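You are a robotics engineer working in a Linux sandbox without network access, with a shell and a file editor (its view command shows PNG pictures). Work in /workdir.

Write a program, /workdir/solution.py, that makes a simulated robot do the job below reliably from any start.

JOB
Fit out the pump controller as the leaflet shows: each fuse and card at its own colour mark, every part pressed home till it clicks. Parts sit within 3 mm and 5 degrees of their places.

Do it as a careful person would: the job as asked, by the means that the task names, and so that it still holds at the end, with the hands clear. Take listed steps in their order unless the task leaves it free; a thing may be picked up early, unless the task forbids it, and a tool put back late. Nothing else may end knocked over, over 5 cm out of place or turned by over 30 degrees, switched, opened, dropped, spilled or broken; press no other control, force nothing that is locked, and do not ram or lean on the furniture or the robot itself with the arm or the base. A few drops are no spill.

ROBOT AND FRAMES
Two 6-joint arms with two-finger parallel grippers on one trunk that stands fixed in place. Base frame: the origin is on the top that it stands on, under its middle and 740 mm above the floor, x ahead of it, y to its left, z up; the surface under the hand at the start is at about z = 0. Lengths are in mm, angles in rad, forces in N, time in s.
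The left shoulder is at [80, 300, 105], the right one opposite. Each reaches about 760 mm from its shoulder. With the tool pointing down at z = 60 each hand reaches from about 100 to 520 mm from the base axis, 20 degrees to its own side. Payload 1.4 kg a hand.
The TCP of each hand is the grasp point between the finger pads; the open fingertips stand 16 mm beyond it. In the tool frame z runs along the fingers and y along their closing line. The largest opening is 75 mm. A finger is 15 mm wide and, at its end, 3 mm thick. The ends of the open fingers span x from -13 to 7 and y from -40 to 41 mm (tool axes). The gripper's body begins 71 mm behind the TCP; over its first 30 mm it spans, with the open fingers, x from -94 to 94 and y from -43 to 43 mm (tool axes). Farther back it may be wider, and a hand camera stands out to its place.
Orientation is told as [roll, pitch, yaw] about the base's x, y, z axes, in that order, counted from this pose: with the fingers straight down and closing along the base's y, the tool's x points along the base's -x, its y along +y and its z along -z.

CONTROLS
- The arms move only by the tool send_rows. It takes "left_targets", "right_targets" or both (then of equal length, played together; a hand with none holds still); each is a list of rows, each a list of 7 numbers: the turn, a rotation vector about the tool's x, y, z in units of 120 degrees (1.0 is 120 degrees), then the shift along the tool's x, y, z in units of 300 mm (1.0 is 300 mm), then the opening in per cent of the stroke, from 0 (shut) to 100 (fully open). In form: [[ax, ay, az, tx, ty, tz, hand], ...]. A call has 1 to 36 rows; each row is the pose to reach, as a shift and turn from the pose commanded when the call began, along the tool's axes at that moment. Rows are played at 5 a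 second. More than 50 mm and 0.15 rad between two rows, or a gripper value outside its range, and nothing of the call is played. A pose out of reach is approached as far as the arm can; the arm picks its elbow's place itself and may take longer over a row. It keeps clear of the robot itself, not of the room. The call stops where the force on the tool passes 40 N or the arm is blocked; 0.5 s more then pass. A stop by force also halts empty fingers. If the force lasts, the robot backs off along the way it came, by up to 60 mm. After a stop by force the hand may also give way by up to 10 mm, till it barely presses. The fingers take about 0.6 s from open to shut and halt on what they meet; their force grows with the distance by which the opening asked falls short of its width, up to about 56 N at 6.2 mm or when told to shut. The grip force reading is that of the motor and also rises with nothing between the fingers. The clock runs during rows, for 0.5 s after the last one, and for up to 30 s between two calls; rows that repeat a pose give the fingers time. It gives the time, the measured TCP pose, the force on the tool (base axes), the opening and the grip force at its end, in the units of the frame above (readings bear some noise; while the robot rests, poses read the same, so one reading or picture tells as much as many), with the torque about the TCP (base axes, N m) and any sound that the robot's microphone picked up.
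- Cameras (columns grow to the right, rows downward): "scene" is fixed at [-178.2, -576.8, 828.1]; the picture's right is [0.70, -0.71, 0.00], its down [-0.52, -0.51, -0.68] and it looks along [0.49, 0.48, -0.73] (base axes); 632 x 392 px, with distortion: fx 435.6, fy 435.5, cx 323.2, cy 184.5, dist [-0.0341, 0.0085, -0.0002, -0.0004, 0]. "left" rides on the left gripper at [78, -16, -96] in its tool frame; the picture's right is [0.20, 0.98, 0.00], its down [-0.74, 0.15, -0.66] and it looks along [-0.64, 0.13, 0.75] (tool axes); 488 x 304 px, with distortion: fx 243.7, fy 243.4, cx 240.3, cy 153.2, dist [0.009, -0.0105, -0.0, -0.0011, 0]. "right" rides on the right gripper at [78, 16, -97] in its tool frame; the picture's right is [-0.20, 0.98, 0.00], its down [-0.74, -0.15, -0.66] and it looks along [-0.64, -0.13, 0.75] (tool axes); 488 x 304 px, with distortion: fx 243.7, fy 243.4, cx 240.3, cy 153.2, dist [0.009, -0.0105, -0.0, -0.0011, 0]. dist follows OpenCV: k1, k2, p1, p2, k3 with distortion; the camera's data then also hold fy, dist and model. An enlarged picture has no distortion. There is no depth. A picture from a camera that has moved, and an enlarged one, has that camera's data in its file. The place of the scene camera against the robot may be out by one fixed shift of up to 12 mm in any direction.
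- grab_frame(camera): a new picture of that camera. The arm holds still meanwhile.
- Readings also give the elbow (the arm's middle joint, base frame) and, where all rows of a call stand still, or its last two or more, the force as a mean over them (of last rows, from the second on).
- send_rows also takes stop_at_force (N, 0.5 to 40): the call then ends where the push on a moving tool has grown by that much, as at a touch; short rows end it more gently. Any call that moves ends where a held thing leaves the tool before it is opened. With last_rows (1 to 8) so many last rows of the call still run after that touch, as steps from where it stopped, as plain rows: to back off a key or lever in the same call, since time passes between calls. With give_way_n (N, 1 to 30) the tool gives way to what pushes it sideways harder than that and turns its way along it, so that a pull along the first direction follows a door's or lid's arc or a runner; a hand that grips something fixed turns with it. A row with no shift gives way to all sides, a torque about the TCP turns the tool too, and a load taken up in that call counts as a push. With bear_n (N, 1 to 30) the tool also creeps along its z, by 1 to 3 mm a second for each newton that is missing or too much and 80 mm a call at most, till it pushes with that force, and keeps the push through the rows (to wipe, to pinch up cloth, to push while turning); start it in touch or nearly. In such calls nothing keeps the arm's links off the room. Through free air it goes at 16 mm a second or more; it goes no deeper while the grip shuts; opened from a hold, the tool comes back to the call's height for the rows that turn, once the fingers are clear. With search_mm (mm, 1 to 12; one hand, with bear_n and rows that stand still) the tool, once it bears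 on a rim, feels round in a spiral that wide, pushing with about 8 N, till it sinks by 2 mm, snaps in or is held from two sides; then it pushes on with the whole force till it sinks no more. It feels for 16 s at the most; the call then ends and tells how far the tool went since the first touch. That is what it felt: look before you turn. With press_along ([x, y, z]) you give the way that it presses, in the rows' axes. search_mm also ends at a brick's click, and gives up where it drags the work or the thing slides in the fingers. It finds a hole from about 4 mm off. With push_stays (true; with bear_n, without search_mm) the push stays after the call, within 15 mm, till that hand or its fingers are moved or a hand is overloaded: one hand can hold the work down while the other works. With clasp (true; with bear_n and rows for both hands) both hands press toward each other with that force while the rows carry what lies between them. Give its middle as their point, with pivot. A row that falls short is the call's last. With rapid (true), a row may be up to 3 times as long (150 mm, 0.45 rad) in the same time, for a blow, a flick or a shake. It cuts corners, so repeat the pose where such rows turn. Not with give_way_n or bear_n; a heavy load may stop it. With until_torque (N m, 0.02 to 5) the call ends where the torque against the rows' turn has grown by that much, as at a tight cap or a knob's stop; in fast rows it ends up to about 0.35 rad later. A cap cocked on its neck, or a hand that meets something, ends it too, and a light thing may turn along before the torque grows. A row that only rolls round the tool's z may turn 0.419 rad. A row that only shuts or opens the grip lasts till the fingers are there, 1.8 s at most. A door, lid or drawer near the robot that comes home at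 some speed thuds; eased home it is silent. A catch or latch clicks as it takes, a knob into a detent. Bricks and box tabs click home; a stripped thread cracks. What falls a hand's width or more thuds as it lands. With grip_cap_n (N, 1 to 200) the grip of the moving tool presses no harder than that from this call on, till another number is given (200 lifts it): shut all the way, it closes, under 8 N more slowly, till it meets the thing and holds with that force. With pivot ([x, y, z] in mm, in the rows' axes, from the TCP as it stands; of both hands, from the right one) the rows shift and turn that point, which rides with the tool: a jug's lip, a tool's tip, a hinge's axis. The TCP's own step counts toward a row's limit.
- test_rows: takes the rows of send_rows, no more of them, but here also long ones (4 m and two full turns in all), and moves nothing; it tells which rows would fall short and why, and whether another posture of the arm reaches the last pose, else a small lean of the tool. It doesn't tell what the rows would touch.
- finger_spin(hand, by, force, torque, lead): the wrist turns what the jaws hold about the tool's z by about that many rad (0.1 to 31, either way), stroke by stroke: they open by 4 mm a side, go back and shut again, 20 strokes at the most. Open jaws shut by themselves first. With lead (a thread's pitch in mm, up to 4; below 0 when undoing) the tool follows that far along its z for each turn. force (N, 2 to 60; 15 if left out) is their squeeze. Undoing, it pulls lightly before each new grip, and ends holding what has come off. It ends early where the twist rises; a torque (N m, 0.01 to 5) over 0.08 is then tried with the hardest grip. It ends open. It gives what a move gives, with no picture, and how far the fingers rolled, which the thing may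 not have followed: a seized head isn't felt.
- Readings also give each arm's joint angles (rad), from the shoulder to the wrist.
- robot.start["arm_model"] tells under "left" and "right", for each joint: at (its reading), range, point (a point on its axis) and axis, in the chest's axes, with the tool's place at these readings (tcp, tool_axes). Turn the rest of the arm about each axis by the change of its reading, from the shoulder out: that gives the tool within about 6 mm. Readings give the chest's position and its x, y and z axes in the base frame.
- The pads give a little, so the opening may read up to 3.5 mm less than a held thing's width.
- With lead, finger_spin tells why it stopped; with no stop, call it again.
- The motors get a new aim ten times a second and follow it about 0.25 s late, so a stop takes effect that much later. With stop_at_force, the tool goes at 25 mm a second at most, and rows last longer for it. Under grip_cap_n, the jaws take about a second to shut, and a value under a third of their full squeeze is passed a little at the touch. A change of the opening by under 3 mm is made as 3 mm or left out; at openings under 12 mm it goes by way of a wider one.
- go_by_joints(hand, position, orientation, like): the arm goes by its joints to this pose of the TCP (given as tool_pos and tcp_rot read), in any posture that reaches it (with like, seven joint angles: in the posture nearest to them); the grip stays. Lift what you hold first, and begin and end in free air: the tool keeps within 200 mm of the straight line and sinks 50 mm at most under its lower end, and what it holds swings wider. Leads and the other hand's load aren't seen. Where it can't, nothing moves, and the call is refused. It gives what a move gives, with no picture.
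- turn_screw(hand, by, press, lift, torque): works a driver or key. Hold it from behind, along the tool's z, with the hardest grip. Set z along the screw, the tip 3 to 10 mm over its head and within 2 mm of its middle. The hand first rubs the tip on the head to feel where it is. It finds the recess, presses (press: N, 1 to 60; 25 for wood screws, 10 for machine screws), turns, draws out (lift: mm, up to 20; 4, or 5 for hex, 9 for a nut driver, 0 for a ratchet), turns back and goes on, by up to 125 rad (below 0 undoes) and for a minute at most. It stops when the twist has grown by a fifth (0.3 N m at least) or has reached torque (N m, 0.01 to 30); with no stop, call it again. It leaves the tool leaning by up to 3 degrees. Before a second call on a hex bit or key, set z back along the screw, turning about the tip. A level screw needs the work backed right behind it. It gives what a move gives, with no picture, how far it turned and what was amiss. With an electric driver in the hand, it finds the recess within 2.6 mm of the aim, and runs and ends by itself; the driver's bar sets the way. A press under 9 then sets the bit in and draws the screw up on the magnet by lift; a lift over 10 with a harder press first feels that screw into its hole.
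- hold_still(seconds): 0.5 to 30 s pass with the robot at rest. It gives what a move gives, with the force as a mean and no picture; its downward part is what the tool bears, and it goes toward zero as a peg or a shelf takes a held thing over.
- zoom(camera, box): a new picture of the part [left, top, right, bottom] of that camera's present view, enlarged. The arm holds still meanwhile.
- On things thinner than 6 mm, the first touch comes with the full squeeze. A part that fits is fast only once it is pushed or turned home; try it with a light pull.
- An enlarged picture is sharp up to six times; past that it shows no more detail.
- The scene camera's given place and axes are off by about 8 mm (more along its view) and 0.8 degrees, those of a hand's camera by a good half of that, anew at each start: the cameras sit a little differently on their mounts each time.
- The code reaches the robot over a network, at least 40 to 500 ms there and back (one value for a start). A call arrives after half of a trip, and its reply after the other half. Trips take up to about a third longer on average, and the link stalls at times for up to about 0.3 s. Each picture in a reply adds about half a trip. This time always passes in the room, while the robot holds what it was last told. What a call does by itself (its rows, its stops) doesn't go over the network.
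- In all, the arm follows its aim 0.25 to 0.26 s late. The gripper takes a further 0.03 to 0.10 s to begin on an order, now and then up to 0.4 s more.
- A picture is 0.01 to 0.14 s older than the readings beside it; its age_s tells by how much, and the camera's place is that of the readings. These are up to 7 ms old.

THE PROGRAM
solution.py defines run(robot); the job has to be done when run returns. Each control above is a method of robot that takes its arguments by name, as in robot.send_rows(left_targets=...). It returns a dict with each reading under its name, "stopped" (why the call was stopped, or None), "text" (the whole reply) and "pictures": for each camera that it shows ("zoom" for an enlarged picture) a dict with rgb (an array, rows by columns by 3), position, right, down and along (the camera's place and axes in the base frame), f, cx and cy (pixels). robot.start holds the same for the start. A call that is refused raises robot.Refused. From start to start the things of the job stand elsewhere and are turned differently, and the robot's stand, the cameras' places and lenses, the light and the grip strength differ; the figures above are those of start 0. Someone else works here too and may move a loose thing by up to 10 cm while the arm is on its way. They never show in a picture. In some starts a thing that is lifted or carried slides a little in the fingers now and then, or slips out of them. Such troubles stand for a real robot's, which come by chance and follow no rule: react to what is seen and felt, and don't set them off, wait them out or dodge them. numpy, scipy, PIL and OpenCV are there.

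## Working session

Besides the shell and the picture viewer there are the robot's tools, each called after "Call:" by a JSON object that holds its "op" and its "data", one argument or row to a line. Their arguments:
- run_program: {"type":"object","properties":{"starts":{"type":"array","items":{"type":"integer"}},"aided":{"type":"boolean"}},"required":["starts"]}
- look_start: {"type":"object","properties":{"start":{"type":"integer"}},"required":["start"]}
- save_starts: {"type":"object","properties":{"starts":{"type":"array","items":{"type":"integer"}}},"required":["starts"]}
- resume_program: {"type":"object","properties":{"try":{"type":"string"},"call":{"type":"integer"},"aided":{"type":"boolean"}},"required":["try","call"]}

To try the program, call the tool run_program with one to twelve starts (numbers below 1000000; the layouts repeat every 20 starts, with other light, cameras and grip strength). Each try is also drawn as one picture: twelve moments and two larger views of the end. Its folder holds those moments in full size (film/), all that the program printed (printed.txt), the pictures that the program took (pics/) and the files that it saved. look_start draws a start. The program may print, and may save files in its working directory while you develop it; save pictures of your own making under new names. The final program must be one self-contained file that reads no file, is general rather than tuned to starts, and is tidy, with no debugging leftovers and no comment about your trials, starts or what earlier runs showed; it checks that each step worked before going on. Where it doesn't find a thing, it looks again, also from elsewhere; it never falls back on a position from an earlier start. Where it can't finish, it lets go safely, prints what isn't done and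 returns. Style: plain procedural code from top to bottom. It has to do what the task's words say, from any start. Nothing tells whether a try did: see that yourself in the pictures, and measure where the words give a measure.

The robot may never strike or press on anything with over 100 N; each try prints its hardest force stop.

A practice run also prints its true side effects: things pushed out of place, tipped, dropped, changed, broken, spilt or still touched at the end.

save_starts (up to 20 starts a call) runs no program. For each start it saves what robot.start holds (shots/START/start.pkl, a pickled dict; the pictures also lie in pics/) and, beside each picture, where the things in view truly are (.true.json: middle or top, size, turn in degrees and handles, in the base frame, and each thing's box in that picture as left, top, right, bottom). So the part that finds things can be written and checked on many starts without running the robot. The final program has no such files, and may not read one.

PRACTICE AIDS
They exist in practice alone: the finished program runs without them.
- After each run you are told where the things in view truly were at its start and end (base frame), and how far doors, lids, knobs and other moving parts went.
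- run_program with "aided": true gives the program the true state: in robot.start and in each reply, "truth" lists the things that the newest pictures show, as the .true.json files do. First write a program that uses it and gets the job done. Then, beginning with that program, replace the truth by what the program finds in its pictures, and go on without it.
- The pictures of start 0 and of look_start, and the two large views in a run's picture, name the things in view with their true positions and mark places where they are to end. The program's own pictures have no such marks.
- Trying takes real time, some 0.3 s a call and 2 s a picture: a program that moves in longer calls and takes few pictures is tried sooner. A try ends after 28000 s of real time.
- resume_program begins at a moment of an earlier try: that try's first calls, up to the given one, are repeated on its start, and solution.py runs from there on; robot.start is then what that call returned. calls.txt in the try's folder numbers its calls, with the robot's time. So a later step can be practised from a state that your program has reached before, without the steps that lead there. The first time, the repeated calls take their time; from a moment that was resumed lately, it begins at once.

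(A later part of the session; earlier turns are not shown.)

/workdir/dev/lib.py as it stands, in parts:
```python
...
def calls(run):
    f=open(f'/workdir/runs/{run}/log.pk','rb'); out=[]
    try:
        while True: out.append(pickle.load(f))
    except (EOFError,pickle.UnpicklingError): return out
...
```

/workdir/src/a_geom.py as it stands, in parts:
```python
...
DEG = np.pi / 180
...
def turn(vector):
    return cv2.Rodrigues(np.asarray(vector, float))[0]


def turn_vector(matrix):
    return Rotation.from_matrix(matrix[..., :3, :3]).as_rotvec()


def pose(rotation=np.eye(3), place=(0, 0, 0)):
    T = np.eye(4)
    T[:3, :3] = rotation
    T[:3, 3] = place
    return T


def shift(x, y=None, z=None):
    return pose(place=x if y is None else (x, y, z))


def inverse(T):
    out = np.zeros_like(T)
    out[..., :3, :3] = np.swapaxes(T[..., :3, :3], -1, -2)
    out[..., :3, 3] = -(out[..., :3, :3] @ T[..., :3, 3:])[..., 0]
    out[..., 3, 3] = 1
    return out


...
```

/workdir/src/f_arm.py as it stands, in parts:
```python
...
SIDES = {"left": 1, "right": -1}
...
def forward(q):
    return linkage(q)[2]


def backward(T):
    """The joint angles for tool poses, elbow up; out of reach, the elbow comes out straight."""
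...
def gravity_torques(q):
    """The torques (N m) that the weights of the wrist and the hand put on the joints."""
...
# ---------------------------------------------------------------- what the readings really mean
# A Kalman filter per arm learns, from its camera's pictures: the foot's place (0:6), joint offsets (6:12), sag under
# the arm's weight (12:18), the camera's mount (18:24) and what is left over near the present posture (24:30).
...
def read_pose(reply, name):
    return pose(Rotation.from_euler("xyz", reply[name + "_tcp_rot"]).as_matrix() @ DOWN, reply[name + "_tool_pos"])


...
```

```bash
cd /workdir; ls runs | tail -30; ls runs/013_start5 runs/013_start5/film | head -40; cat dev/lib.py; cat dev/fake.py; cat dev/tp.py; head -c 5000 runs/013_start5/notes.txt
```

```text
008_start7
009_start7
010_start12
010_start2
010_start4
010_start8
011_start17
011_start18
011_start27
011_start5
011_start7
011_start8
012_start11
012_start17
012_start18
012_start2
012_start4
012_start5
012_start7
012_start8
013_start17
013_start18
013_start27
013_start38
013_start4
013_start5
013_start7
013_start8
014_start0
014_start1
runs/013_start5:
arms.pk
calls.txt
film
film.png
hand.pk
log.pk
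notes.txt
pics
printed.txt
solution.py

runs/013_start5/film:
00_0s.png
01_23s.png
02_47s.png
03_60s.png
04_83s.png
05_116s.png
06_142s.png
07_170s.png
08_210s.png
09_241s.png
10_302s.png
11_336s.png
import sys,glob,os
os.environ["OPENBLAS_NUM_THREADS"]="1"
sys.path.insert(0,'/workdir/dev')
from base import sheet
for f in sorted(glob.glob('/workdir/src/*.py')): exec(compile(open(f).read(),f,'exec'))
if 'run' not in dir(): run=None
exec(open('/workdir/dev/hooks.py').read())
def load(f): return pickle.load(open(f,'rb'))
def calls(run):
    f=open(f'/workdir/runs/{run}/log.pk','rb'); out=[]
    try:
        while True: out.append(pickle.load(f))
    except (EOFError,pickle.UnpicklingError): return out
def fat(s,extra=[]):
    v=dict(s); v['image']=cv2.GaussianBlur(s['rgb'].astype(np.float32)/255,(0,0),0.7)*np.float32(s['gain'])
    v['robot']=[(dict(m,colour=m['colour']*0+HIDDEN,corners=m['lo'][:,None]+CORNERS*(m['hi']-m['lo'])[:,None]),T) for m,T in s['robot']]
    v['things']=[(KIT,np.eye(4))]+v['robot']+extra; background(v,v['things']); return v
def draw(view,things,S=1,others=[]):
    im=cv2.resize(view['rgb'],None,fx=S,fy=S,interpolation=cv2.INTER_CUBIC); sc=placed(list(things)+list(others),view['camera'])
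    for i in range(len(things)):
        for u,v in outline(view,sc,i,2)['pixels']: cv2.circle(im,(int((u+.5)*S),int((v+.5)*S)),0,(255,255,0) if i%2==0 else (255,0,255))
    return im
def myname(n):
    for k in MODELS:
        if all(w in n for w in k.split()): return k
def crop(view,model,T,size=240,overlay=True,pad=1.15):
    loc=inverse(view['camera'])@T; c=apply(loc,model['middle']); u=project(view,c); r=np.linalg.norm(model['size'])/2*view['f']/np.linalg.norm(c)*pad
    k=size/(2*r); M=np.array([[k,0,size/2-k*u[0]],[0,k,size/2-k*u[1]]])
    im=cv2.warpAffine(view['rgb'],M,(size,size),flags=cv2.INTER_CUBIC)
    im=np.uint8(255*np.clip(im/255*1.15,0,1)**0.8)
    if overlay:
        for p in outline(view,[(model,loc)],0,max(2,5/k))['pixels']:
            a=M@np.r_[p,1]; cv2.circle(im,(int(a[0]+.5),int(a[1]+.5)),0,(255,255,0))
    return im
class Fake:
    Refused=Exception
    def __init__(s,n):
        s.start=load(f'../shots/{n}/start.pkl'); s.T={h:read_pose(s.start,h) for h in SIDES}; s.t=0; s.w={h:75 for h in SIDES}
    def send_rows(s,**k):
        for h in SIDES:
            if h+'_targets' in k:
                R=np.array(k[h+'_targets']); P=[np.eye(4)]+[pose(turn(r[:3]*120*DEG),r[3:6]*300) for r in R]; assert len(R)<=36
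                for a,b in zip(P,P[1:]): d,an=gap(a,b); assert d<50 and an*DEG<.15,(d,an)
                s.T[h]=s.T[h]@P[-1]; s.t+=.2*len(R)+.8; s.w[h]=R[-1,6]*.75
        r=dict(stopped=None,time_s=s.t)
        for h in SIDES: r.update({h+'_tool_pos':s.T[h][:3,3],h+'_tcp_rot':Rotation.from_matrix(s.T[h][:3,:3]@DOWN).as_euler('xyz'),h+'_width':s.w[h]})
        return r
from lib import *
n=int(sys.argv[1]); arms=load(f'../runs/010_start{n}/arms.pk')
for a in arms.values(): a['opening']=0
job=dict(arms=arms,chance=np.random.default_rng(1),stand=arms['left']['base']@inverse(arms['left']['foot']),parts=[dict(name=name, model=MODELS[name], T=T,failures=[]) for name,T in zip(ORDER,load(f'lay{n}.pk'))])
cnt={}
for p in job['parts']:
    pts=apply(p['T'],p['model']['skin']); c=np.sort(pts[:,2]-ground(pts))[2]
    if abs(c)<3: p['T']=shift(0,0,-c)@p['T']
for p in job['parts']:
    k=cnt[p['name']]=cnt.get(p['name'],-1)+1; seat=seats(p['name'])[k]
    t=time.time(); plan=make_plan(job,p,seat); print('      %.1fs'%(time.time()-t),apply(p['T'],p['model']['middle']).round(),p['T'][2,:3],[float(s['width'].round(1)) for s in plan or []],[s['meeting'][:3,3].round() for s in (plan or [])[1:]])
    p['T']=seat
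   6    4.5 p3 mount left 0.60 [-0.   -0.01 -0.   -6.09  1.71 -1.72]
   8   10.8 p4 fix left True 0.63 1173 61.88 [ 1.29  2.02 -1.5 ] [-16.98  19.74  -4.25]
  10   17.6 p5 fix left True 0.63 878 17.55 [-1.01  0.35 -0.11] [-2.33 -0.44  0.3 ]
  12   20.0 p6 fix left True 0.68 1043 3.78 [-0.63  0.36 -0.28] [-1.1 -1.6  0.2]
  18   24.6 p9 mount right 0.63 [ 0.   -0.    0.    1.21  4.06  5.64]
  20   30.5 p10 fix right True 0.67 1036 60.33 [ 2.68 -0.45 -2.75] [-25.57  18.65   5.82]
  22   39.5 p11 fix right True 0.74 747 16.16 [ 0.92 -0.87  0.38] [-1.23 -1.91  0.91]
  24   42.2 p12 fix right True 0.74 907 4.34 [ 0.06  0.01 -0.22] [ 0.37 -2.77 -0.74]
  24   42.2 p12 ymat 0
  26   46.7 p13 fix left True 0.45 402 16.76 [ 0.54 -0.23  0.22] [0.32 2.29 1.97]
  26   46.7 p13 found converter 2.54 0.59 [ 0.04 -0.09  1.  ]
  26   46.7 p13 grasp left 1.40 31.80 0.96 [-2.25  0.   17.63] [0. 1. 0.] [ 0.  0. -1.]
  28   54.7 p14 fix left True 0.44 469 6.06 [ 0.24 -0.49 -0.07] [-1.16 -0.43  4.79]
  28   54.7 p14 again 1.57 0.55 3.49 0.37
  30   58.4 p14 steal [ 0.04  0.38  0.3   0.64  0.46 -0.6 ] [-0.46  4.75 -9.31  9.16 -4.79  5.16]
  31   60.2 p14 steal [ 0.09  0.11 -0.01  0.33  0.25  0.64] [ 0.57  3.24 -2.47  1.78 -0.65  0.49]
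  32   61.8 p14 at grasp [-0.   -0.   -0.   -1.17 -0.03 -2.93]
  33   63.0 p14 shut 31.00 52.90
  35   65.0 p15 in hand 0.33 260 [-0.06  1.55 -0.22] [ 0.03  0.35 -1.03] 1.25 [1.   2.24 0.91 0.74 0.28 0.93]
  38   69.4 p16 fix left True 0.69 563 4.35 [-0.06  0.25 -0.05] [ 0.07 -0.73 -2.8 ]
  39   69.4 p17 in hand 0.43 258 [ 0.06 -4.59  0.56] [-0.05 -0.1  -0.41] 1.20 [1.02 1.39 0.8  0.48 0.28 0.75]
  41   73.4 p17 steal [-0.12  0.59 -0.67 -1.76  2.55  2.79] [ 9.07 11.04 -6.16  4.94  3.85 -2.28]
  41   73.4 p17 hover rot [0.15 0.58 0.58] pos [0.71 2.34 8.13]
  42   75.2 p17 touch rot [-0.02  0.3   0.54] pos [0.72 2.29 7.61] [3.2, -1.3, 3.2] 31.00 None None 
  43   83.0 p17 WIGGLE converter 1 rot [-1.06 -1.5   0.28] pos [1.41 2.13 6.62] [-0.2, 2.2, 8.0] 31.00 None None 
  44   84.6 p17 sunk rot [-1.06 -1.5   0.28] pos [1.41 2.13 6.62] [0.8, 0.2, 8.8] 31.00 None None 
  45   85.5 p17 STOPPED stopped in row 2 (left hand): the force on the tool changed by as much as was asked; the commanded pose now lies on the row's line, as far along as the tool got
  45   85.5 p17 reset rot [-0.94 -1.5   0.39] pos [1.45 3.17 8.63] [1.2, -0.2, 1.0] 31.00 None None : the force on the tool changed by as much as was asked; the c
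  48   90.0 p17 steal [-0.49  0.   -0.03 -0.39  0.45  2.54] [-1.66  6.82 -1.98  0.23 -6.79 -2.09]
  48   90.0 p17 hover rot [0.49 0.01 0.05] pos [0.06 1.36 8.44]
  49   91.8 p17 touch rot [ 0.37 -0.11  0.11] pos [0.19 1.22 7.57] [4.8, -2.5, 4.2] 31.00 None None 
  50  109.0 p17 WIGGLE converter 2 rot [ 0.1  -2.23  0.04] pos [-0.77 -0.05  6.45] [2.4, 1.8, 10.7] 31.00 None [-1.2, -0.5, -0.3] 
  51  110.6 p17 sunk rot [-0.18 -2.    0.11] pos [-1.51 -1.75  5.09] [0.7, 1.3, 8.3] 31.00 None None 
  52  111.5 p17 STOPPED stopped in row 2 (left hand): the force on the tool changed by as much as was asked; the commanded pose now lies on the row's line, as far along as the tool got
  52  111.5 p17 reset rot [-0.18 -2.22  0.17] pos [-0.58 -0.67  7.64] [1.0, -0.2, 1.1] 31.00 None None : the force on the tool changed by as much as was asked; the c
  55  116.1 p17 steal [-0.25  0.19 -0.34 -0.64  1.75  2.67] [ 3.43  2.85  6.39 -3.8  -1.83 -2.43]
  55  116.1 p17 hover rot [0.27 0.19 0.06] pos [0.78 1.77 8.3 ]
  56  117.9 p17 touch rot [ 0.04 -0.21  0.14] pos [1.12 1.29 7.49] [2.9, -1.9, 2.5] 31.00 None None 
  57  125.7 p17 WIGGLE converter 3 rot [-0.75 -0.58 -0.31] pos [ 0.6  -0.5   5.69] [-0.8, 0.7, 2.6] 31.00 None None 
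  58  127.3 p17 sunk rot [-0.92 -0.75 -0.42] pos [ 0.64 -0.97  5.22] [3.1, -1.8, 6.1] 31.00 None None 
  59  128.2 p17 STOPPED stopped in row 2 (left hand): the force on the tool changed by as much as was asked; the commanded pose now lies on the row's line, as far along as the tool got
  59  128.2 p17 reset rot [-0.92 -0.63 -0.3 ] pos [ 0.35 -0.4  10.1 ] [-1.8, 2.1, 0.4] 31.00 None None : the force on the tool changed by as much as was asked; the c
  62  132.8 p17 steal [-0.64 -0.01 -0.26 -0.06  1.23  1.96] [-1.28  4.49 -0.16  2.24 -8.99 -5.68]
  62  132.8 p17 hover rot [ 0.65 -0.    0.26] pos [0.08 1.82 9.05]
  63  134.6 p17 touch rot [ 0.25 -0.62  0.3 ] pos [1.3  0.97 7.27] [-0.1, 0.8, 1.6] 31.00 None None 
  64  142.4 p17 WIGGLE converter 0 rot [-0.43 -1.29  0.07] pos [1.63 0.72 6.73] [0.1, 0.0, 4.3] 31.00 None None 
  65  143.9 p17 sunk rot [-0.43 -1.29  0.07] pos [1.53 0.62 6.63] [4.7, -1.5, 7.7] 31.00 None None 
  66  144.9 p17 STOPPED stopped in row 2 (left hand): the force on the tool changed by as much as was asked; the commanded pose now lies on the row's line, as far along as the tool got
  66  144.9 p17 reset rot [-0.26 -1.12  0.11] pos [ 0.93  1.97 11.51] [-1.5, 1.2, 0.2] 31.00 None None : the force on the tool changed by as much as was asked; the c
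  69  147.7 p18 fix left True 0.71 
```

View /workdir/start0/pics/000_scene.png

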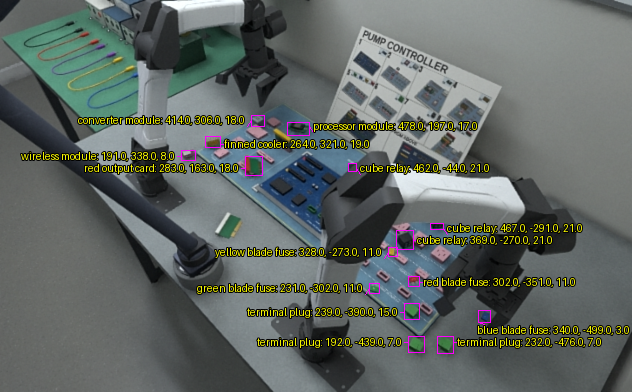

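```bash
cd /workdir; cat dev/x5.py; head -60 runs/014_start0/notes.txt; grep -h "hover\|WIGGLE\|RESULT" runs/013_start{7,8,17,18}/notes.txt | cut -c1-150 | head -70
```

```text
def run(robot):
    def go(points, **k):
        r = robot.send_rows(left_targets=[list(np.r_[np.array(p[3:] if len(p) > 3 else (0, 0, 0)) / 120, np.array(p[:3]) / 300, 30]) for p in points], **k)
        return r
    def P(r): return np.r_[r["left_tool_pos"], np.array(r["left_tcp_rot"]) * 1e3]
    go([(0, 0, 5), (0, 0, 10), (0, 0, 10)])
    z = (0, 0, 0)
    k = np.arange(1, 17); fade = (1 - k / 16)[:, None]
    patterns = {
        "still": [z] * 3,
        "updown": [(0, 0, -d) for d in (8, 8, 6, 4, 2, 0)],
        "updown+still": [(0, 0, -d) for d in (8, 8, 6, 4, 2, 0, 0, 0, 0, 0)],
        "slow": [(0, 0, -d) for d in (8, 8, 7, 6, 5, 4, 3, 2.5, 2, 1.5, 1, .6, .3, 0)],
        "fast": [(0, 0, -d) for d in (8, 8, 0)],
        "diag": [(-d * .5, -d * .5, -d) for d in (8, 8, 6, 4, 2, 0)],
        "big": [(-d * .5, -d * .5, -d, d * .2, d * .2, d * .2) for d in (16, 16, 12, 8, 4, 2, 0)],
        "degauss": list(fade * (-1.0) ** k[:, None] * np.array([3, 3, 4, 1, 1, 1])),
        "tiny": [(0, 0, -d) for d in (1, 1, 0)]}
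    for name, rows in patterns.items():
        go(rows); out = np.array([P(go(rows)) for _ in range(8)])
        note(name, "mean", out.mean(0), "sd", out.std(0, ddof=1))
    for axis in range(3):
        for sign in (1, -1):
            out = np.array([P(go([np.eye(3)[axis] * .4 * sign])) for _ in range(10)])
            note("micro", axis, sign, out[:, axis] - out[0, axis], "other sd", np.diff(out, axis=0).std(0))
  10   12.9 p0 still mean [398.85 296.78 107.76  -5.    15.    -2.  ] sd [0.05 0.05 0.05 0.   0.   0.  ]
  19   29.9 p0 updown mean [399.28 296.81 108.44  -5.88  15.    -2.5 ] sd [0.47 0.48 0.28 0.35 1.85 0.53]
  28   54.2 p0 updown+still mean [398.9  297.02 107.99  -5.12  15.38  -3.  ] sd [0.53 0.25 0.62 0.35 2.13 0.53]
  37   85.7 p0 slow mean [398.81 297.02 108.68  -5.    14.75  -2.62] sd [0.48 0.17 0.8  0.   2.38 0.74]
  46   97.3 p0 fast mean [398.39 296.64 108.2   -5.    15.5   -3.38] sd [0.49 0.46 1.06 0.   2.56 1.3 ]
  55  114.3 p0 diag mean [398.99 295.7  106.09  -5.    20.5   -2.38] sd [0.45 0.37 0.3  0.   1.41 0.92]
  64  133.2 p0 big mean [399.31 296.42 106.33  -7.38  21.12  -3.5 ] sd [0.36 0.49 0.48 3.02 2.7  2.78]
  73  168.3 p0 degauss mean [398.93 296.73 107.06  -5.5   15.62   0.25] sd [0.45 0.24 0.37 1.69 1.85 1.28]
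  82  180.1 p0 tiny mean [398.73 297.11 107.38  -3.    16.5   -2.  ] sd [0.14 0.32 0.32 0.   0.53 1.07]
  92  189.0 p0 micro 0 1 [ 0.   0.  -1.2 -1.2 -1.2 -1.2 -1.9 -2.1 -2.2 -3.3] other sd [0.47 0.36 0.39 0.   1.13 0.94]
 102  198.0 p0 micro 0 -1 [0.  0.2 0.  0.3 1.1 2.2 2.2 2.2 2.9 3.4] other sd [0.4  0.33 0.46 0.31 1.31 1.2 ]
 112  206.9 p0 micro 1 1 [ 0.   0.   0.   0.  -0.2  1.2  1.   2.   2.   2. ] other sd [0.21 0.54 0.36 0.   0.94 0.47]
 122  215.9 p0 micro 1 -1 [ 0.  -0.2 -0.2 -0.2 -0.9 -0.9 -0.9 -1.5 -1.8 -1.8] other sd [0.18 0.26 0.12 0.31 0.94 0.63]
 132  224.8 p0 micro 2 1 [ 0.   0.2  0.2 -0.4 -0.4 -1.4 -1.4 -1.4 -2.8 -2.8] other sd [0.18 0.11 0.53 0.31 1.33 0.47]
 142  233.8 p0 micro 2 -1 [0.  0.  0.1 1.  1.1 1.  1.2 1.8 1.8 1.8] other sd [0.12 0.3  0.31 0.   1.13 1.13]
 142  233.8 p0 cpu 0.62 wall 298.35 MB 86.84
  40   70.8 p17 hover rot [-0.4  -0.12  0.39] pos [-0.41  0.11 11.88]
  42   80.5 p17 WIGGLE yellow fuse 3 rot [-0.2  -0.53  0.39] pos [0.2  0.76 6.7 ] [-0.7, -0.3, 4.6] 4.20 None None 
  47   87.8 p17 hover rot [ 0.34 -0.16 -0.15] pos [ 0.88  0.28 11.35]
  49   97.5 p17 WIGGLE yellow fuse 0 rot [ 0.23 -0.96 -0.19] pos [2.25 0.31 7.5 ] [-2.0, -1.5, 4.8] 4.20 None None 
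  54  104.9 p17 hover rot [ 0.1  -0.42  0.38] pos [-0.09 -0.51 12.77]
  56  114.6 p17 WIGGLE yellow fuse 1 rot [ 0.28 -1.25  0.15] pos [0.24 0.08 5.27] [-0.6, -0.3, 8.2] 4.20 None None 
  61  121.9 p17 hover rot [-0.09  0.25 -0.6 ] pos [ 0.93 -2.69  9.69]
  63  141.0 p17 WIGGLE yellow fuse 2 rot [ 2.   -2.6  -0.33] pos [ 2.89 -3.66  7.12] [0.6, 0.9, 9.9] 4.20 None [1.0, -1.5, -0.2] 
  71  150.5 p19 hover rot [-0.42  0.15  0.41] pos [ 1.89 -1.05 10.11]
  73  160.2 p19 WIGGLE yellow fuse 3 rot [-0.16 -0.38  0.29] pos [ 2.19 -0.52  8.13] [-0.9, -1.0, 2.5] 4.20 None None 
  78  167.6 p19 hover rot [ 0.33 -0.64  0.05] pos [ 0.8  -0.79 13.34]
  80  177.3 p19 WIGGLE yellow fuse 0 rot [ 0.24 -1.22  0.12] pos [ 0.43 -0.8   6.31] [-0.8, -0.1, 3.9] 4.20 None None 
  85  184.7 p19 hover rot [-0.03  0.21 -0.53] pos [ 0.84 -1.74 10.08]
  87  194.4 p19 WIGGLE yellow fuse 1 rot [ 0.2  -0.72 -0.29] pos [ 0.75 -0.39  5.26] [-3.0, -0.7, 7.4] 4.20 None None 
  92  201.8 p19 hover rot [ 0.58 -0.41 -0.02] pos [ 1.54 -1.65 12.53]
  94  220.9 p19 WIGGLE yellow fuse 2 rot [ 2.51 -2.95  0.18] pos [ 1.88 -2.5   7.03] [1.3, 1.9, 10.0] 4.20 None [-0.1, -1.3, -0.2] 
 102  230.8 p21 hover rot [-0.1  -0.01  0.96] pos [ 0.   -1.69 12.07]
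 104  240.5 p21 WIGGLE yellow fuse 3 rot [-0.24 -0.42  0.81] pos [ 0.35 -1.01  6.76] [0.8, -0.2, 3.0] 4.20 None None 
 109  247.8 p21 hover rot [-0.11  0.01  0.56] pos [-2.6  -1.97  8.99]
 111  257.5 p21 WIGGLE yellow fuse 0 rot [-0.04 -0.86  0.3 ] pos [-1.08 -2.    7.52] [-1.3, 0.0, 5.7] 4.20 None None 
 116  264.9 p21 hover rot [-0.22  0.08  0.28] pos [ 0.3  -2.13 10.31]
 118  274.6 p21 WIGGLE yellow fuse 1 rot [ 0.13 -0.75  0.17] pos [ 0.56 -0.64  5.09] [-0.9, -0.3, 7.0] 4.20 None None 
 123  282.0 p21 hover rot [0.03 0.48 0.26] pos [ 0.51 -1.52  9.8 ]
 125  300.8 p21 WIGGLE yellow fuse 2 rot [ 2.2  -2.22  0.72] pos [ 2.43 -1.45  6.85] [1.6, 1.6, 9.7] 4.20 None [0.9, -1.6, -0.3] 
 130  306.7 p22 RESULT yellow fuse 0.37 [ 0.31 -0.07 -0.42] [-9.05 -5.5  -0.26]
    steal_up(job, arm, target @ inverse(arm["in_hand"]), -EZ, 9, 1, apply(arm["in_hand"], -length * EZ)); where("hover")
  41   74.2 p17 hover rot [ 0.38 -0.21 -0.16] pos [ 0.69  1.78 10.4 ]
  43   84.0 p17 WIGGLE converter 0 rot [-0.26 -1.52 -0.15] pos [0.41 1.35 6.32] [-6.8, 6.6, 3.2] 23.90 None None 
  48   91.5 p17 hover rot [0.7  0.04 0.12] pos [1.22 4.23 8.22]
  50  101.2 p17 WIGGLE converter 1 rot [-0.35 -1.88  0.26] pos [1.19 4.06 5.97] [-2.2, 2.0, 7.9] 23.90 None None 
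  55  108.7 p17 hover rot [ 0.16  0.53 -0.27] pos [ 0.04 -0.03  8.23]
  57  128.0 p17 WIGGLE converter 2 rot [ 0.88 -0.79 -0.18] pos [-0.67 -2.44  6.02] [1.6, -0.7, 11.1] 23.90 None [-0.2, -1.1, 0.4] 
  62  135.6 p17 hover rot [0.   0.28 0.13] pos [1.64 2.01 9.56]
  64  145.3 p17 WIGGLE converter 3 rot [-0.55 -0.75  0.2 ] pos [1.61 1.18 6.87] [-0.2, -0.6, 3.5] 23.90 None None 
  72  155.0 p19 hover rot [ 0.74 -0.26  0.45] pos [ 0.47 -0.39  8.71]
  74  164.8 p19 WIGGLE converter 0 rot [-0.26 -1.28  0.68] pos [ 0.19 -1.27  6.79] [0.2, -0.1, 5.5] 23.90 None None 
  79  172.2 p19 hover rot [ 1.35  0.76 -0.67] pos [-3.48  4.14  9.01]
  81  182.0 p19 WIGGLE converter 1 rot [ 0.08 -1.17 -0.53] pos [-2.37  4.07  6.03] [-1.8, 3.1, 7.2] 23.90 None None 
  86  189.4 p19 hover rot [ 0.5   0.08 -0.22] pos [3.73 1.49 8.22]
  88  208.6 p19 WIGGLE converter 2 rot [-2.84 -3.02 -0.73] pos [8.07 0.19 5.14] [-2.6, 1.4, 9.3] 23.90 None [2.6, -1.8, -0.7] 
  93  216.3 p19 hover rot [ 0.48  0.23 -0.39] pos [-0.3   0.14  9.67]
  95  226.1 p19 WIGGLE converter 3 rot [-0.34 -0.94 -0.11] pos [ 0.31 -0.58  7.17] [1.6, -1.4, 4.6] 23.90 None None 
 103  234.9 p21 hover rot [-0.14 -0.36  0.04] pos [ 1.45  0.47 10.52]
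 105  244.6 p21 WIGGLE converter 0 rot [-0.11 -0.89  0.13] pos [-1.98  4.59  6.36] [-1.7, 2.4, 4.6] 23.90 None None 
 110  252.2 p21 hover rot [-0.83 -0.32  0.45] pos [ 3.22 -2.52  9.07]
 112  262.0 p21 WIGGLE converter 1 rot [-1.1  -1.83 -0.  ] pos [ 0.57 -0.59  2.04] [0.7, -3.2, 8.0] 23.90 None None 
 117  269.4 p21 hover rot [-1.05 -0.87  0.04] pos [ 6.97 -3.8   9.31]
 119  288.8 p21 WIGGLE converter 2 rot [-6.18 -3.07 -0.75] pos [4.27 3.39 5.83] [-0.6, -4.9, 8.7] 23.90 None [-0.5, 2.8, 0.3] 
 124  297.0 p21 hover rot [-0.97 -1.22 -0.09] pos [ 4.74 -3.64 13.23]
 126  306.7 p21 WIGGLE converter 3 rot [-0.63 -1.26 -0.22] pos [ 0.14 -0.88  4.72] [-2.8, 4.3, 1.8] 23.90 None None 
 131  312.8 p22 RESULT converter 0.65 [-0.67 -2.98 -0.5 ] [-0.85  0.3   5.51]
    steal_up(job, arm, target @ inverse(arm["in_hand"]), -EZ, 9, 1, apply(arm["in_hand"], -length * EZ)); where("hover")
  41   75.2 p17 hover rot [-0.2  -0.17  0.05] pos [ 0.72 -1.58 12.37]
  43   84.9 p17 WIGGLE yellow fuse 1 rot [-0.22 -0.97  0.07] pos [ 0.48 -2.42  6.84] [-1.6, -0.1, 8.2] 4.00 None None 
  48   92.5 p17 hover rot [ 0.19 -0.29  0.16] pos [ 0.38  0.49 12.2 ]
  50  110.1 p17 WIGGLE yellow fuse 2 rot [-0.41  1.88 -0.21] pos [ 0.69 -1.54  1.2 ] [0.2, -0.1, 0.5] 4.00 snap [0.8, -0.8, -5.8] ): it sank and bears
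  55  117.7 p17 hover rot [ 0.18 -0.47 -0.24] pos [ 0.62 -0.97 13.68]
  57  127.4 p17 WIGGLE yellow fuse 3 rot [ 0.1  -0.6  -0.35] pos [ 0.45 -0.4   6.68] [0.9, 0.3, 4.3] 4.00 None None 
  62  134.9 p17 hover rot [ 0.02 -0.01  0.33] pos [ 0.32  2.   11.15]
  64  144.7 p17 WIGGLE yellow fuse 0 rot [ 0.06 -0.58  0.28] pos [1.17 2.24 7.45] [-0.2, -0.1, 3.9] 4.00 None None 
  72  154.3 p19 hover rot [-0.3  -0.32  0.71] pos [ 1.2  -2.27 11.65]
  74  164.0 p19 WIGGLE yellow fuse 1 rot [ 0.09 -1.28  0.78] pos [ 3.07 -2.58  6.83] [-1.0, 0.6, 8.4] 4.00 None None 
  79  171.5 p19 hover rot [ 0.54 -0.67 -0.63] pos [ 1.4  -0.76 14.55]
  81  190.6 p19 WIGGLE yellow fuse 2 rot [ 2.76 -3.35 -0.36] pos [ 2.25 -1.42  6.81] [0.9, 0.4, 9.9] 4.00 None [-0.1, -1.4, -0.1] 
  86  198.4 p19 hover rot [0.07 0.16 0.05] pos [ 1.53  0.77 12.62]
  88  208.2 p19 WIGGLE yellow fuse 3 rot [-0.22  0.16  0.06] pos [ 0.53 -0.09  6.45] [-0.7, -0.1, 2.7] 4.00 None None 
  93  215.8 p19 hover rot [ 0.33 -0.25 -0.12] pos [-0.41 -0.27 13.62]
  95  225.5 p19 WIGGLE yellow fuse 0 rot [ 0.31 -0.77 -0.11] pos [ 0.39 -0.07  5.53] [0.2, 0.5, 5.5] 4.00 None None 
 103  235.1 p21 hover rot [-0.06  0.17  0.08] pos [-0.83 -1.   12.05]
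 105  244.8 p21 WIGGLE yellow fuse 1 rot [ 0.24 -0.98 -0.  ] pos [ 0.5  -0.23  4.6 ] [-1.4, -0.1, 7.6] 4.00 None None 
```

```bash
cd /workdir; cat runs/013_start5/printed.txt | tail -20; cat runs/013_start5/calls.txt | head -8; python - <<'E'
import sys; sys.path.insert(0,'dev')
from lib import *
c=calls('013_start5')
for n,k,r in c[1:]:
    if n=='send_rows' and 'bear_n' in k: print({a:b for a,b in k.items() if 'targets' not in a}); print(r['text']); break
for n,k,r in c[1:]:
    if n=='zoom': print(r.keys(), r['pictures']['zoom'].keys()); print(r['text']); break
import glob
seen=set()
for f in glob.glob('runs/01*/log.pk'):
    for x in calls(f.split('/')[1])[1:]:
        r=x[2]
        if r.get('stopped'):
            s=re.sub(r'\d+','N',r['stopped']) if (re:=__import__('re')) else 0
            if s not in seen: seen.add(s); print('STOP',r['stopped'])
        if r.get('heard') and str(r['heard']) not in seen: seen.add(str(r['heard'])); print('HEARD',repr(r['heard']))
        for key in r:
            if key not in seen: seen.add(key); print('KEY',key)
E
```

```text
1 1.5 s send_rows
2 1.6 s zoom
3 3.0 s send_rows
4 3.1 s zoom
5 4.5 s send_rows
6 4.6 s zoom
7 10.8 s send_rows
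8 10.8 s zoom
{'bear_n': 3, 'press_along': [-0.06196770814016058, -0.007202705268248678, 0.9980521650618641]}
time_s: 75.2
left_tool_pos: [383.5, 34.7, 58.6]
left_tcp_rot: [-0.024, 0.096, 0.011]
left_contact_force: [3.2, -1.3, 3.2]
left_mean force: [4.5, -2.18, 3.32]
left_torque: [-0.03, 0.03, -0.01]
left_width: 31.0
left_gripper_force: 53.1
left_joint angles: [0.597, 0.838, 0.0, 0.927, 1.442, 1.496, 0.606]
left_elbow: [239.0, 178.0, 282.0]
right_tool_pos: [337.1, -145.8, 148.0]
right_tcp_rot: [0.778, 0.156, -0.468]
right_contact_force: [1.6, -0.1, -0.2]
right_mean force: [0.89, 0.19, -0.05]
right_torque: [-0.01, 0.01, -0.04]
right_width: 0.0
right_gripper_force: 40.7
right_joint angles: [0.079, -0.056, 0.0, 2.032, 0.798, 0.853, 0.749]
right_elbow: [65.1, -300.0, 369.1]
left joints allow a turn about the tool's z of: [2.793, -1.396]
chest position: [0.1, 0.1, 104.8]
chest axes: [[1.0, 0.0, 0.0], [0.0, 1.0, 0.0], [0.0, 0.0, 1.0]]
dict_keys(['stopped', 'text', '1.95 times; it has an f, cx and cy of its own', 'truth', 'pictures']) dict_keys(['position', 'right', 'down', 'along', 'f', 'cx', 'cy', 'age_s', 'rgb'])
1.95 times; it has an f, cx and cy of its own
KEY stopped
KEY text
KEY time_s
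KEY left_tool_pos
KEY left_tcp_rot
KEY left_contact_force
KEY left_torque
KEY left_width
KEY left_gripper_force
KEY left_joint angles
KEY left_elbow
KEY right_tool_pos
KEY right_tcp_rot
KEY right_contact_force
KEY right_torque
KEY right_width
KEY right_gripper_force
KEY right_joint angles
KEY right_elbow
KEY left joints allow a turn about the tool's z of
KEY chest position
KEY chest axes
KEY truth
KEY pictures
KEY right joints allow a turn about the tool's z of
KEY left_mean force
KEY right_mean force
KEY 1.95 times; it has an f, cx and cy of its own
KEY 0.99 times; it has an f, cx and cy of its own
STOP stopped in row 8 (left hand): the arm was blocked; the commanded pose is now the measured one
KEY the left forearm leant on something, up to 15 N
KEY stops so far
KEY stopped in row 8 (left hand)
STOP stopped in row 4 (left hand): the arm was blocked (forearm on something outside); the commanded pose is now the measured one
KEY the left forearm leant on something, up to 18 N
KEY stopped in row 4 (left hand)
KEY the left forearm leant on something, up to 24 N
KEY stopped in row 3 (left hand)
KEY 2.98 times; it has an f, cx and cy of its own
KEY 1.76 times; it has an f, cx and cy of its own
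KEY 3.25 times; it has an f, cx and cy of its own
KEY 1.53 times; it has an f, cx and cy of its own
KEY 3.24 times; it has an f, cx and cy of its own
KEY 2.04 times; it has an f, cx and cy of its own
KEY the left tool went since the first touch
KEY 1.98 times; it has an f, cx and cy of its own
KEY 1.64 times; it has an f, cx and cy of its own
KEY 2.17 times; it has an f, cx and cy of its own
KEY 1.50 times; it has an f, cx and cy of its own
KEY 2.27 times; it has an f, cx and cy of its own
KEY 1.54 times; it has an f, cx and cy of its own
KEY 2.30 times; it has an f, cx and cy of its own
KEY 2.10 times; it has an f, cx and cy of its own
KEY 1.49 times; it has an f, cx and cy of its own
KEY 4.13 times; it has an f, cx and cy of its own
KEY the left forearm leant on something, up to 23 N
KEY stopped in row 12 (left hand)
KEY 2.13 times; it has an f, cx and cy of its own
KEY 4.92 times; it has an f, cx and cy of its own
KEY 4.93 times; it has an f, cx and cy of its own
KEY 2.00 times; it has an f, cx and cy of its own
HEARD 'snap'
KEY heard
KEY 1.88 times; it has an f, cx and cy of its own
KEY 2.21 times; it has an f, cx and cy of its own
HEARD 'pop'
KEY 2.54 times; it has an f, cx and cy of its own
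KEY 2.85 times; it has an f, cx and cy of its own
KEY 1.72 times; it has an f, cx and cy of its own
KEY 2.99 times; it has an f, cx and cy of its own
KEY 1.52 times; it has an f, cx and cy of its own
KEY 3.01 times; it has an f, cx and cy of its own
KEY 2.05 times; it has an f, cx and cy of its own
HEARD 'snap, snap'
KEY 1.94 times; it has an f, cx and cy of its own
KEY 3.00 times; it has an f, cx and cy of its own
KEY 1.74 times; it has an f, cx and cy of its own
KEY 3.04 times; it has an f, cx and cy of its own
KEY 1.81 times; it has an f, cx and cy of its own
KEY 3.36 times; it has an f, cx and cy of its own
KEY 1.57 times; it has an f, cx and cy of its own
KEY 3.38 times; it has an f, cx and cy of its own
KEY 2.14 times; it has an f, cx and cy of its own
STOP stopped in row 5 (left hand): it sank and bears again, or is held from two sides; the commanded pose is now the measured one
KEY stopped in row 5 (left hand)
KEY 2.02 times; it has an f, cx and cy of its own
KEY 2.37 times; it has an f, cx and cy of its own
KEY 1.43 times; it has an f, cx and cy of its own
KEY 2.28 times; it has an f, cx and cy of its own
KEY 2.08 times; it has an f, cx and cy of its own
KEY 2.03 times; it has an f, cx and cy of its own
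KEY 2.29 times; it has an f, cx and cy of its own
KEY 1.45 times; it has an f, cx and cy of its own
KEY 2.75 times; it has an f, cx and cy of its own
KEY 2.83 times; it has an f, cx and cy of its own
KEY 1.73 times; it has an f, cx and cy of its own
KEY 3.19 times; it has an f, cx and cy of its own
KEY 3.18 times; it has an f, cx and cy of its own
KEY 1.87 times; it has an f, cx and cy of its own
KEY 1.78 times; it has an f, cx and cy of its own
KEY every row is in reach
KEY left hand would fall short
KEY right hand out of reach, approached as far as the arm can
KEY 2.26 times; it has an f, cx and cy of its own
KEY 1.48 times; it has an f, cx and cy of its own
KEY 1.79 times; it has an f, cx and cy of its own
STOP stopped in row 2 (left hand): the force on the tool changed by as much as was asked; the commanded pose now lies on the row's line, as far along as the tool got
KEY stopped in row 2 (left hand)
KEY 1.82 times; it has an f, cx and cy of its own
KEY 2.97 times; it has an f, cx and cy of its own
KEY 1.75 times; it has an f, cx and cy of its own
KEY 2.96 times; it has an f, cx and cy of its own
KEY 2.12 times; it has an f, cx and cy of its own
KEY 1.62 times; it has an f, cx and cy of its own
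KEY 1.58 times; it has an f, cx and cy of its own
KEY 2.95 times; it has an f, cx and cy of its own
KEY 2.94 times; it has an f, cx and cy of its own
KEY 2.09 times; it has an f, cx and cy of its own
KEY 4.15 times; it has an f, cx and cy of its own
KEY 1.99 times; it has an f, cx and cy of its own
KEY 4.64 times; it has an f, cx and cy of its own
KEY 4.65 times; it has an f, cx and cy of its own
STOP stopped in row 2 (right hand): it sank and bears again, or is held from two sides; the commanded pose is now the measured one
KEY the right tool went since the first touch
KEY stopped in row 2 (right hand)
KEY 1.63 times; it has an f, cx and cy of its own
STOP stopped in row 2 (right hand): the force on the tool changed by as much as was asked; the commanded pose now lies on the row's line, as far along as the tool got
KEY 1.65 times; it has an f, cx and cy of its own
STOP stopped in row 2 (right hand): the force on the tool passed its limit at 40 N (the readings are from after the stop); the commanded pose is now the measured one
KEY 2.61 times; it has an f, cx and cy of its own
KEY 1.28 times; it has an f, cx and cy of its own
KEY 1.80 times; it has an f, cx and cy of its own
KEY 1.60 times; it has an f, cx and cy of its own
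KEY 3.05 times; it has an f, cx and cy of its own
KEY 1.77 times; it has an f, cx and cy of its own
KEY 1.51 times; it has an f, cx and cy of its own
KEY 3.27 times; it has an f, cx and cy of its own
KEY 1.90 times; it has an f, cx and cy of its own
KEY left hand out of reach, approached as far as the arm can
KEY 2.24 times; it has an f, cx and cy of its own
KEY 1.42 times; it has an f, cx and cy of its own
KEY 4.16 times; it has an f, cx and cy of its own
KEY 1.46 times; it has an f, cx and cy of its own
KEY 1.91 times; it has an f, cx and cy of its own
KEY 1.33 times; it has an f, cx and cy of its own
KEY 2.16 times; it has an f, cx and cy of its own
STOP stopped in row 1 (left hand): the force on the tool passed its limit at 40 N (the readings are from after the stop); the commanded pose is now the measured one
KEY stopped in row 1 (left hand)
KEY 1.39 times; it has an f, cx and cy of its own
KEY 2.86 times; it has an f, cx and cy of its own
STOP stopped in row 14 (left hand): the arm was blocked (arm near the robot's body); the commanded pose is now the measured one
KEY stopped in row 14 (left hand)
KEY 1.89 times; it has an f, cx and cy of its own
KEY 4.06 times; it has an f, cx and cy of its own
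KEY 2.72 times; it has an f, cx and cy of its own
KEY 1.93 times; it has an f, cx and cy of its own
KEY 2.89 times; it has an f, cx and cy of its own
KEY 3.03 times; it has an f, cx and cy of its own
KEY 2.22 times; it has an f, cx and cy of its own
KEY 3.61 times; it has an f, cx and cy of its own
KEY 3.67 times; it has an f, cx and cy of its own
KEY 2.74 times; it has an f, cx and cy of its own
KEY 2.71 times; it has an f, cx and cy of its own
KEY 2.68 times; it has an f, cx and cy of its own
KEY 2.77 times; it has an f, cx and cy of its own
KEY 3.60 times; it has an f, cx and cy of its own
KEY 3.65 times; it has an f, cx and cy of its own
KEY 3.68 times; it has an f, cx and cy of its own
KEY 1.69 times; it has an f, cx and cy of its own
KEY 3.07 times; it has an f, cx and cy of its own
KEY 1.67 times; it has an f, cx and cy of its own
KEY 3.08 times; it has an f, cx and cy of its own
KEY 1.70 times; it has an f, cx and cy of its own
KEY 3.06 times; it has an f, cx and cy of its own
KEY 2.15 times; it has an f, cx and cy of its own
KEY 2.67 times; it has an f, cx and cy of its own
KEY 2.23 times; it has an f, cx and cy of its own
KEY 3.26 times; it has an f, cx and cy of its own
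KEY 2.06 times; it has an f, cx and cy of its own
KEY 1.36 times; it has an f, cx and cy of its own
STOP stopped in row 6 (left hand): the held thing left the tool; the commanded pose is now the measured one
KEY stopped in row 6 (left hand)
KEY 1.32 times; it has an f, cx and cy of its own
KEY 1.96 times; it has an f, cx and cy of its own
KEY 1.61 times; it has an f, cx and cy of its own
KEY 1.55 times; it has an f, cx and cy of its own
KEY 5.20 times; it has an f, cx and cy of its own
KEY 1.59 times; it has an f, cx and cy of its own
KEY 2.18 times; it has an f, cx and cy of its own
KEY stopped in row 1 (right hand)
KEY 2.59 times; it has an f, cx and cy of its own
KEY 1.71 times; it has an f, cx and cy of its own
KEY 2.47 times; it has an f, cx and cy of its own
KEY 1.66 times; it has an f, cx and cy of its own
KEY 4.38 times; it has an f, cx and cy of its own
KEY 2.01 times; it has an f, cx and cy of its own
KEY 1.30 times; it has an f, cx and cy of its own
KEY 1.68 times; it has an f, cx and cy of its own
KEY 3.13 times; it has an f, cx and cy of its own
KEY 3.12 times; it has an f, cx and cy of its own
KEY 3.11 times; it has an f, cx and cy of its own
KEY 3.29 times; it has an f, cx and cy of its own
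KEY 3.28 times; it has an f, cx and cy of its own
KEY 4.20 times; it has an f, cx and cy of its own
KEY 4.19 times; it has an f, cx and cy of its own
KEY 2.52 times; it has an f, cx and cy of its own
KEY 3.02 times; it has an f, cx and cy of its own
KEY 2.88 times; it has an f, cx and cy of its own
KEY 2.87 times; it has an f, cx and cy of its own
KEY 2.25 times; it has an f, cx and cy of its own
KEY 3.69 times; it has an f, cx and cy of its own
KEY 3.63 times; it has an f, cx and cy of its own
KEY 2.76 times; it has an f, cx and cy of its own
KEY 3.66 times; it has an f, cx and cy of its own
KEY 4.79 times; it has an f, cx and cy of its own
KEY 4.80 times; it has an f, cx and cy of its own
KEY 2.73 times; it has an f, cx and cy of its own
KEY 2.79 times; it has an f, cx and cy of its own
KEY the right forearm leant on something, up to 6 N
KEY 2.82 times; it has an f, cx and cy of its own
KEY 3.30 times; it has an f, cx and cy of its own
KEY 2.84 times; it has an f, cx and cy of its own
KEY 1.34 times; it has an f, cx and cy of its own
KEY 3.75 times; it has an f, cx and cy of its own
KEY 2.35 times; it has an f, cx and cy of its own
KEY 2.33 times; it has an f, cx and cy of its own
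KEY 2.32 times; it has an f, cx and cy of its own
KEY 2.51 times; it has an f, cx and cy of its own
KEY 1.97 times; it has an f, cx and cy of its own
KEY 4.12 times; it has an f, cx and cy of its own
KEY 4.81 times; it has an f, cx and cy of its own
KEY 1.85 times; it has an f, cx and cy of its own
KEY 4.82 times; it has an f, cx and cy of its own
KEY 1.83 times; it has an f, cx and cy of its own
KEY 2.57 times; it has an f, cx and cy of its own
KEY 3.84 times; it has an f, cx and cy of its own
KEY 2.78 times; it has an f, cx and cy of its own
KEY 3.59 times; it has an f, cx and cy of its own
KEY 3.20 times; it has an f, cx and cy of its own
KEY 3.17 times; it has an f, cx and cy of its own
KEY 3.16 times; it has an f, cx and cy of its own
KEY 3.15 times; it has an f, cx and cy of its own
KEY 1.44 times; it has an f, cx and cy of its own
KEY 2.90 times; it has an f, cx and cy of its own
KEY 2.91 times; it has an f, cx and cy of its own
KEY stopped in row 3 (right hand)
KEY 1.84 times; it has an f, cx and cy of its own
KEY 2.93 times; it has an f, cx and cy of its own
KEY 2.70 times; it has an f, cx and cy of its own
KEY 3.62 times; it has an f, cx and cy of its own
KEY 4.17 times; it has an f, cx and cy of its own
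KEY 4.56 times; it has an f, cx and cy of its own
KEY 4.57 times; it has an f, cx and cy of its own
KEY 2.07 times; it has an f, cx and cy of its own
KEY 4.52 times; it has an f, cx and cy of its own
KEY 2.69 times; it has an f, cx and cy of its own
```

```bash
cd /workdir; cat > dev/sag.py <<'E'
from lib import *
from scipy.optimize import least_squares
data=[]
for f in sorted(glob.glob('/workdir/runs/01[0-3]*/log.pk')):
    c=calls(f.split('/')[-2]); last=c[0]; prev_ok=True
    for n,k,r in c[1:]:
        if n!='send_rows': continue
        for h in SIDES:
            if h+'_targets' in k and not r['stopped'] and not last.get('stopped') and len(k)==1:
                R=np.array(k[h+'_targets']); foot=shift(60,300*SIDES[h],0)
                step=pose(turn(R[-1,:3]*120*DEG),R[-1,3:6]*300)
                if len(R)>=6 and np.linalg.norm(R[-1,3:6])*300>60 and 'out of reach' not in r['text']:
                    q0=backward(inverse(foot)@read_pose(last,h)); q1=backward(inverse(foot)@read_pose(r,h))
                    data.append((q0,step,q1))
        last=r
print(len(data))
Q0=np.array([d[0] for d in data]); S=np.array([d[1] for d in data]); Q1=np.array([d[2] for d in data])
def err(p):
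    sag=lambda q: -p[:6]*gravity_torques(q)
    C1=forward(Q0+sag(Q0))@S; P=forward(Q1+sag(Q1))
    return np.c_[(P-C1)[:,:3,3], turn_vector(inverse(P)@C1)/DEG]
for p in (np.zeros(6),):
    e=err(p); print('plain sd',e.std(0),'pct z',np.percentile(e[:,2],[0,1,5,50,95,100]),'norm',np.percentile(np.linalg.norm(e[:,:3],axis=1),[50,90,99]))
f=least_squares(lambda p:(err(p)*[1,1,1,3,3,3]).ravel(),np.zeros(6),loss='soft_l1',f_scale=2)
e=err(f.x); print(f.x*1e3,'sd',e.std(0),'pct z',np.percentile(e[:,2],[0,1,5,50,95,100]),'norm',np.percentile(np.linalg.norm(e[:,:3],axis=1),[50,90,99]))
E
cd dev && python sag.py
```

```text
585
plain sd [2.08 1.51 2.46 0.35 0.48 0.38] pct z [-20.06  -4.99  -3.09   0.27   3.97  17.05] norm [ 2.19  4.45 11.66]
[  0.    -0.5    0.07   3.15   3.84 182.29] sd [2.05 1.49 2.37 0.33 0.46 0.35] pct z [-20.35  -5.18  -3.09   0.2    3.28  17.53] norm [ 2.08  4.19 11.54]
```

```bash
cd /workdir/dev; cat > q1.py <<'E'
from lib import *
for f in sorted(glob.glob('/workdir/runs/01[1-3]*/log.pk')):
    c=calls(f.split('/')[-2])[1:]
    for i,(n,k,r) in enumerate(c):
        if r.get('stopped') and 'left the tool' in r['stopped']:
            print(f,i,[ (x[2].get('left_width'),x[2].get('left_gripper_force'),x[2].get('heard'),x[2].get('left_tool_pos')) for x in c[i-2:i+3]])
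E
python q1.py; grep -h "RESULT" ../runs/012*/notes.txt | cut -c1-140; grep -h "in hand" ../runs/013*/notes.txt | awk '{print $6}' | sort -n | awk '{a[NR]=$1} END{print a[1],a[int(NR*.1)],a[int(NR/2)],a[NR]}'; cat ts.py
```

```text
/workdir/runs/011_start27/log.pk 90 [(28.1, 0.4, None, [284.3, 46.1, 53.2]), (None, None, None, None), (0.0, 40.1, None, [317.0, 149.6, 95.9]), (0.0, 40.1, None, [317.2, 151.7, 113.6]), (None, None, None, None)]
/workdir/runs/011_start5/log.pk 56 [(38.2, 0.4, None, [385.1, 28.5, 44.5]), (None, None, None, None), (0.0, 38.6, None, [353.0, 155.0, 96.7]), (0.0, 38.5, None, [215.5, 302.8, 88.6]), (None, None, None, None)]
 100  254.9 p30 RESULT yellow fuse 0.53 [-0.59  0.08  0.24] [ 0.04 -0.07  1.03]
 163  412.5 p44 RESULT green fuse 0.52 [4.79 0.34 1.16] [0.06 0.15 1.43]
  99  269.6 p29 RESULT wireless 0.31 [-1.43 -4.25 -1.65] [ 0.66 -0.57  1.29]
 160  444.9 p43 RESULT processor 0.56 [ 0.73 -1.39  0.44] [0.11 0.04 3.21]
 224  628.5 p57 RESULT relay 0.29 [-0.61 -2.81 -0.73] [ 1.14 -0.67  1.41]
 288  804.5 p71 RESULT cooler 0.50 [-0.52 16.18 -1.  ] [-4.02 -1.28  3.33]
  99  245.2 p30 RESULT wireless 0.60 [ 1.14 -1.43 -0.87] [0.04 0.02 0.77]
 119  296.6 p36 RESULT relay 0.11 [ 0.41 -0.54  1.36] [-0.34 -0.15  0.4 ]
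  99  257.6 p29 RESULT wireless 0.37 [-1.41  0.24  3.54] [-1.46  0.1   4.83]
 161  414.5 p43 RESULT yellow fuse 0.67 [ 0.16 -1.56 -0.22] [ 0.16 -1.55  1.  ]
 222  552.2 p57 RESULT red card 0.50 [-0.86  0.51  0.11] [-0.47  0.43  0.4 ]
  96  257.2 p29 RESULT converter 0.25 [-0.44  1.53 -0.43] [-0.26 -1.07 -0.57]
 119  309.9 p35 RESULT processor 0.59 [ 1.52 -0.61  0.51] [ 0.1  -0.34  2.75]
 185  483.9 p49 RESULT relay 0.23 [-2.86 -2.22  0.43] [ 1.21 -1.12  1.36]
 245  641.9 p63 RESULT cooler 0.72 [ 0.58 -1.62  0.3 ] [-0.1  -0.77  0.24]
0.27 0.43 0.52 0.67
from lib import *
run=sys.argv[1]; n=int(run.split('start')[1])%20
V=[fat(s) for s in load(f'../runs/{run}/sweep.pk')]
job=dict(arms=load(f'../runs/{run}/arms.pk'),parts=[dict(name=name, model=MODELS[name], T=None) for name in ORDER])
[templates(k) for k in MODELS]
t=time.time(); spot_parts(job,V); print('cpu',time.time()-t)
tr=load('truth4.pk').get(n,[]); ims=[]
for p in job['parts']:
    if p['T'] is None: print('MISSING',p['name']); continue
    c=apply(p['T'],p['model']['middle']); d=[(np.linalg.norm(P-c),tl) for nm,P,tl,_ in tr if nm==p['name']]
    if d and (min(d)[0]>3 or abs(min(d)[1]-np.degrees(np.arccos(p['T'][2,2])))>15): print(p['name'],c,min(d),np.degrees(np.arccos(p['T'][2,2])))
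    v=best_views(V,c,1)[0]; ims.append(crop(v,p['model'],p['T'],160,pad=1.3))
while len(ims)%7: ims.append(ims[0]*0)
cv2.imwrite(f'o{n}.png',np.vstack([np.hstack(ims[i:i+7]) for i in range(0,len(ims),7)])[...,::-1])
pickle.dump([p['T'] for p in job['parts']],open(f'lay{n}.pk','wb'))
```

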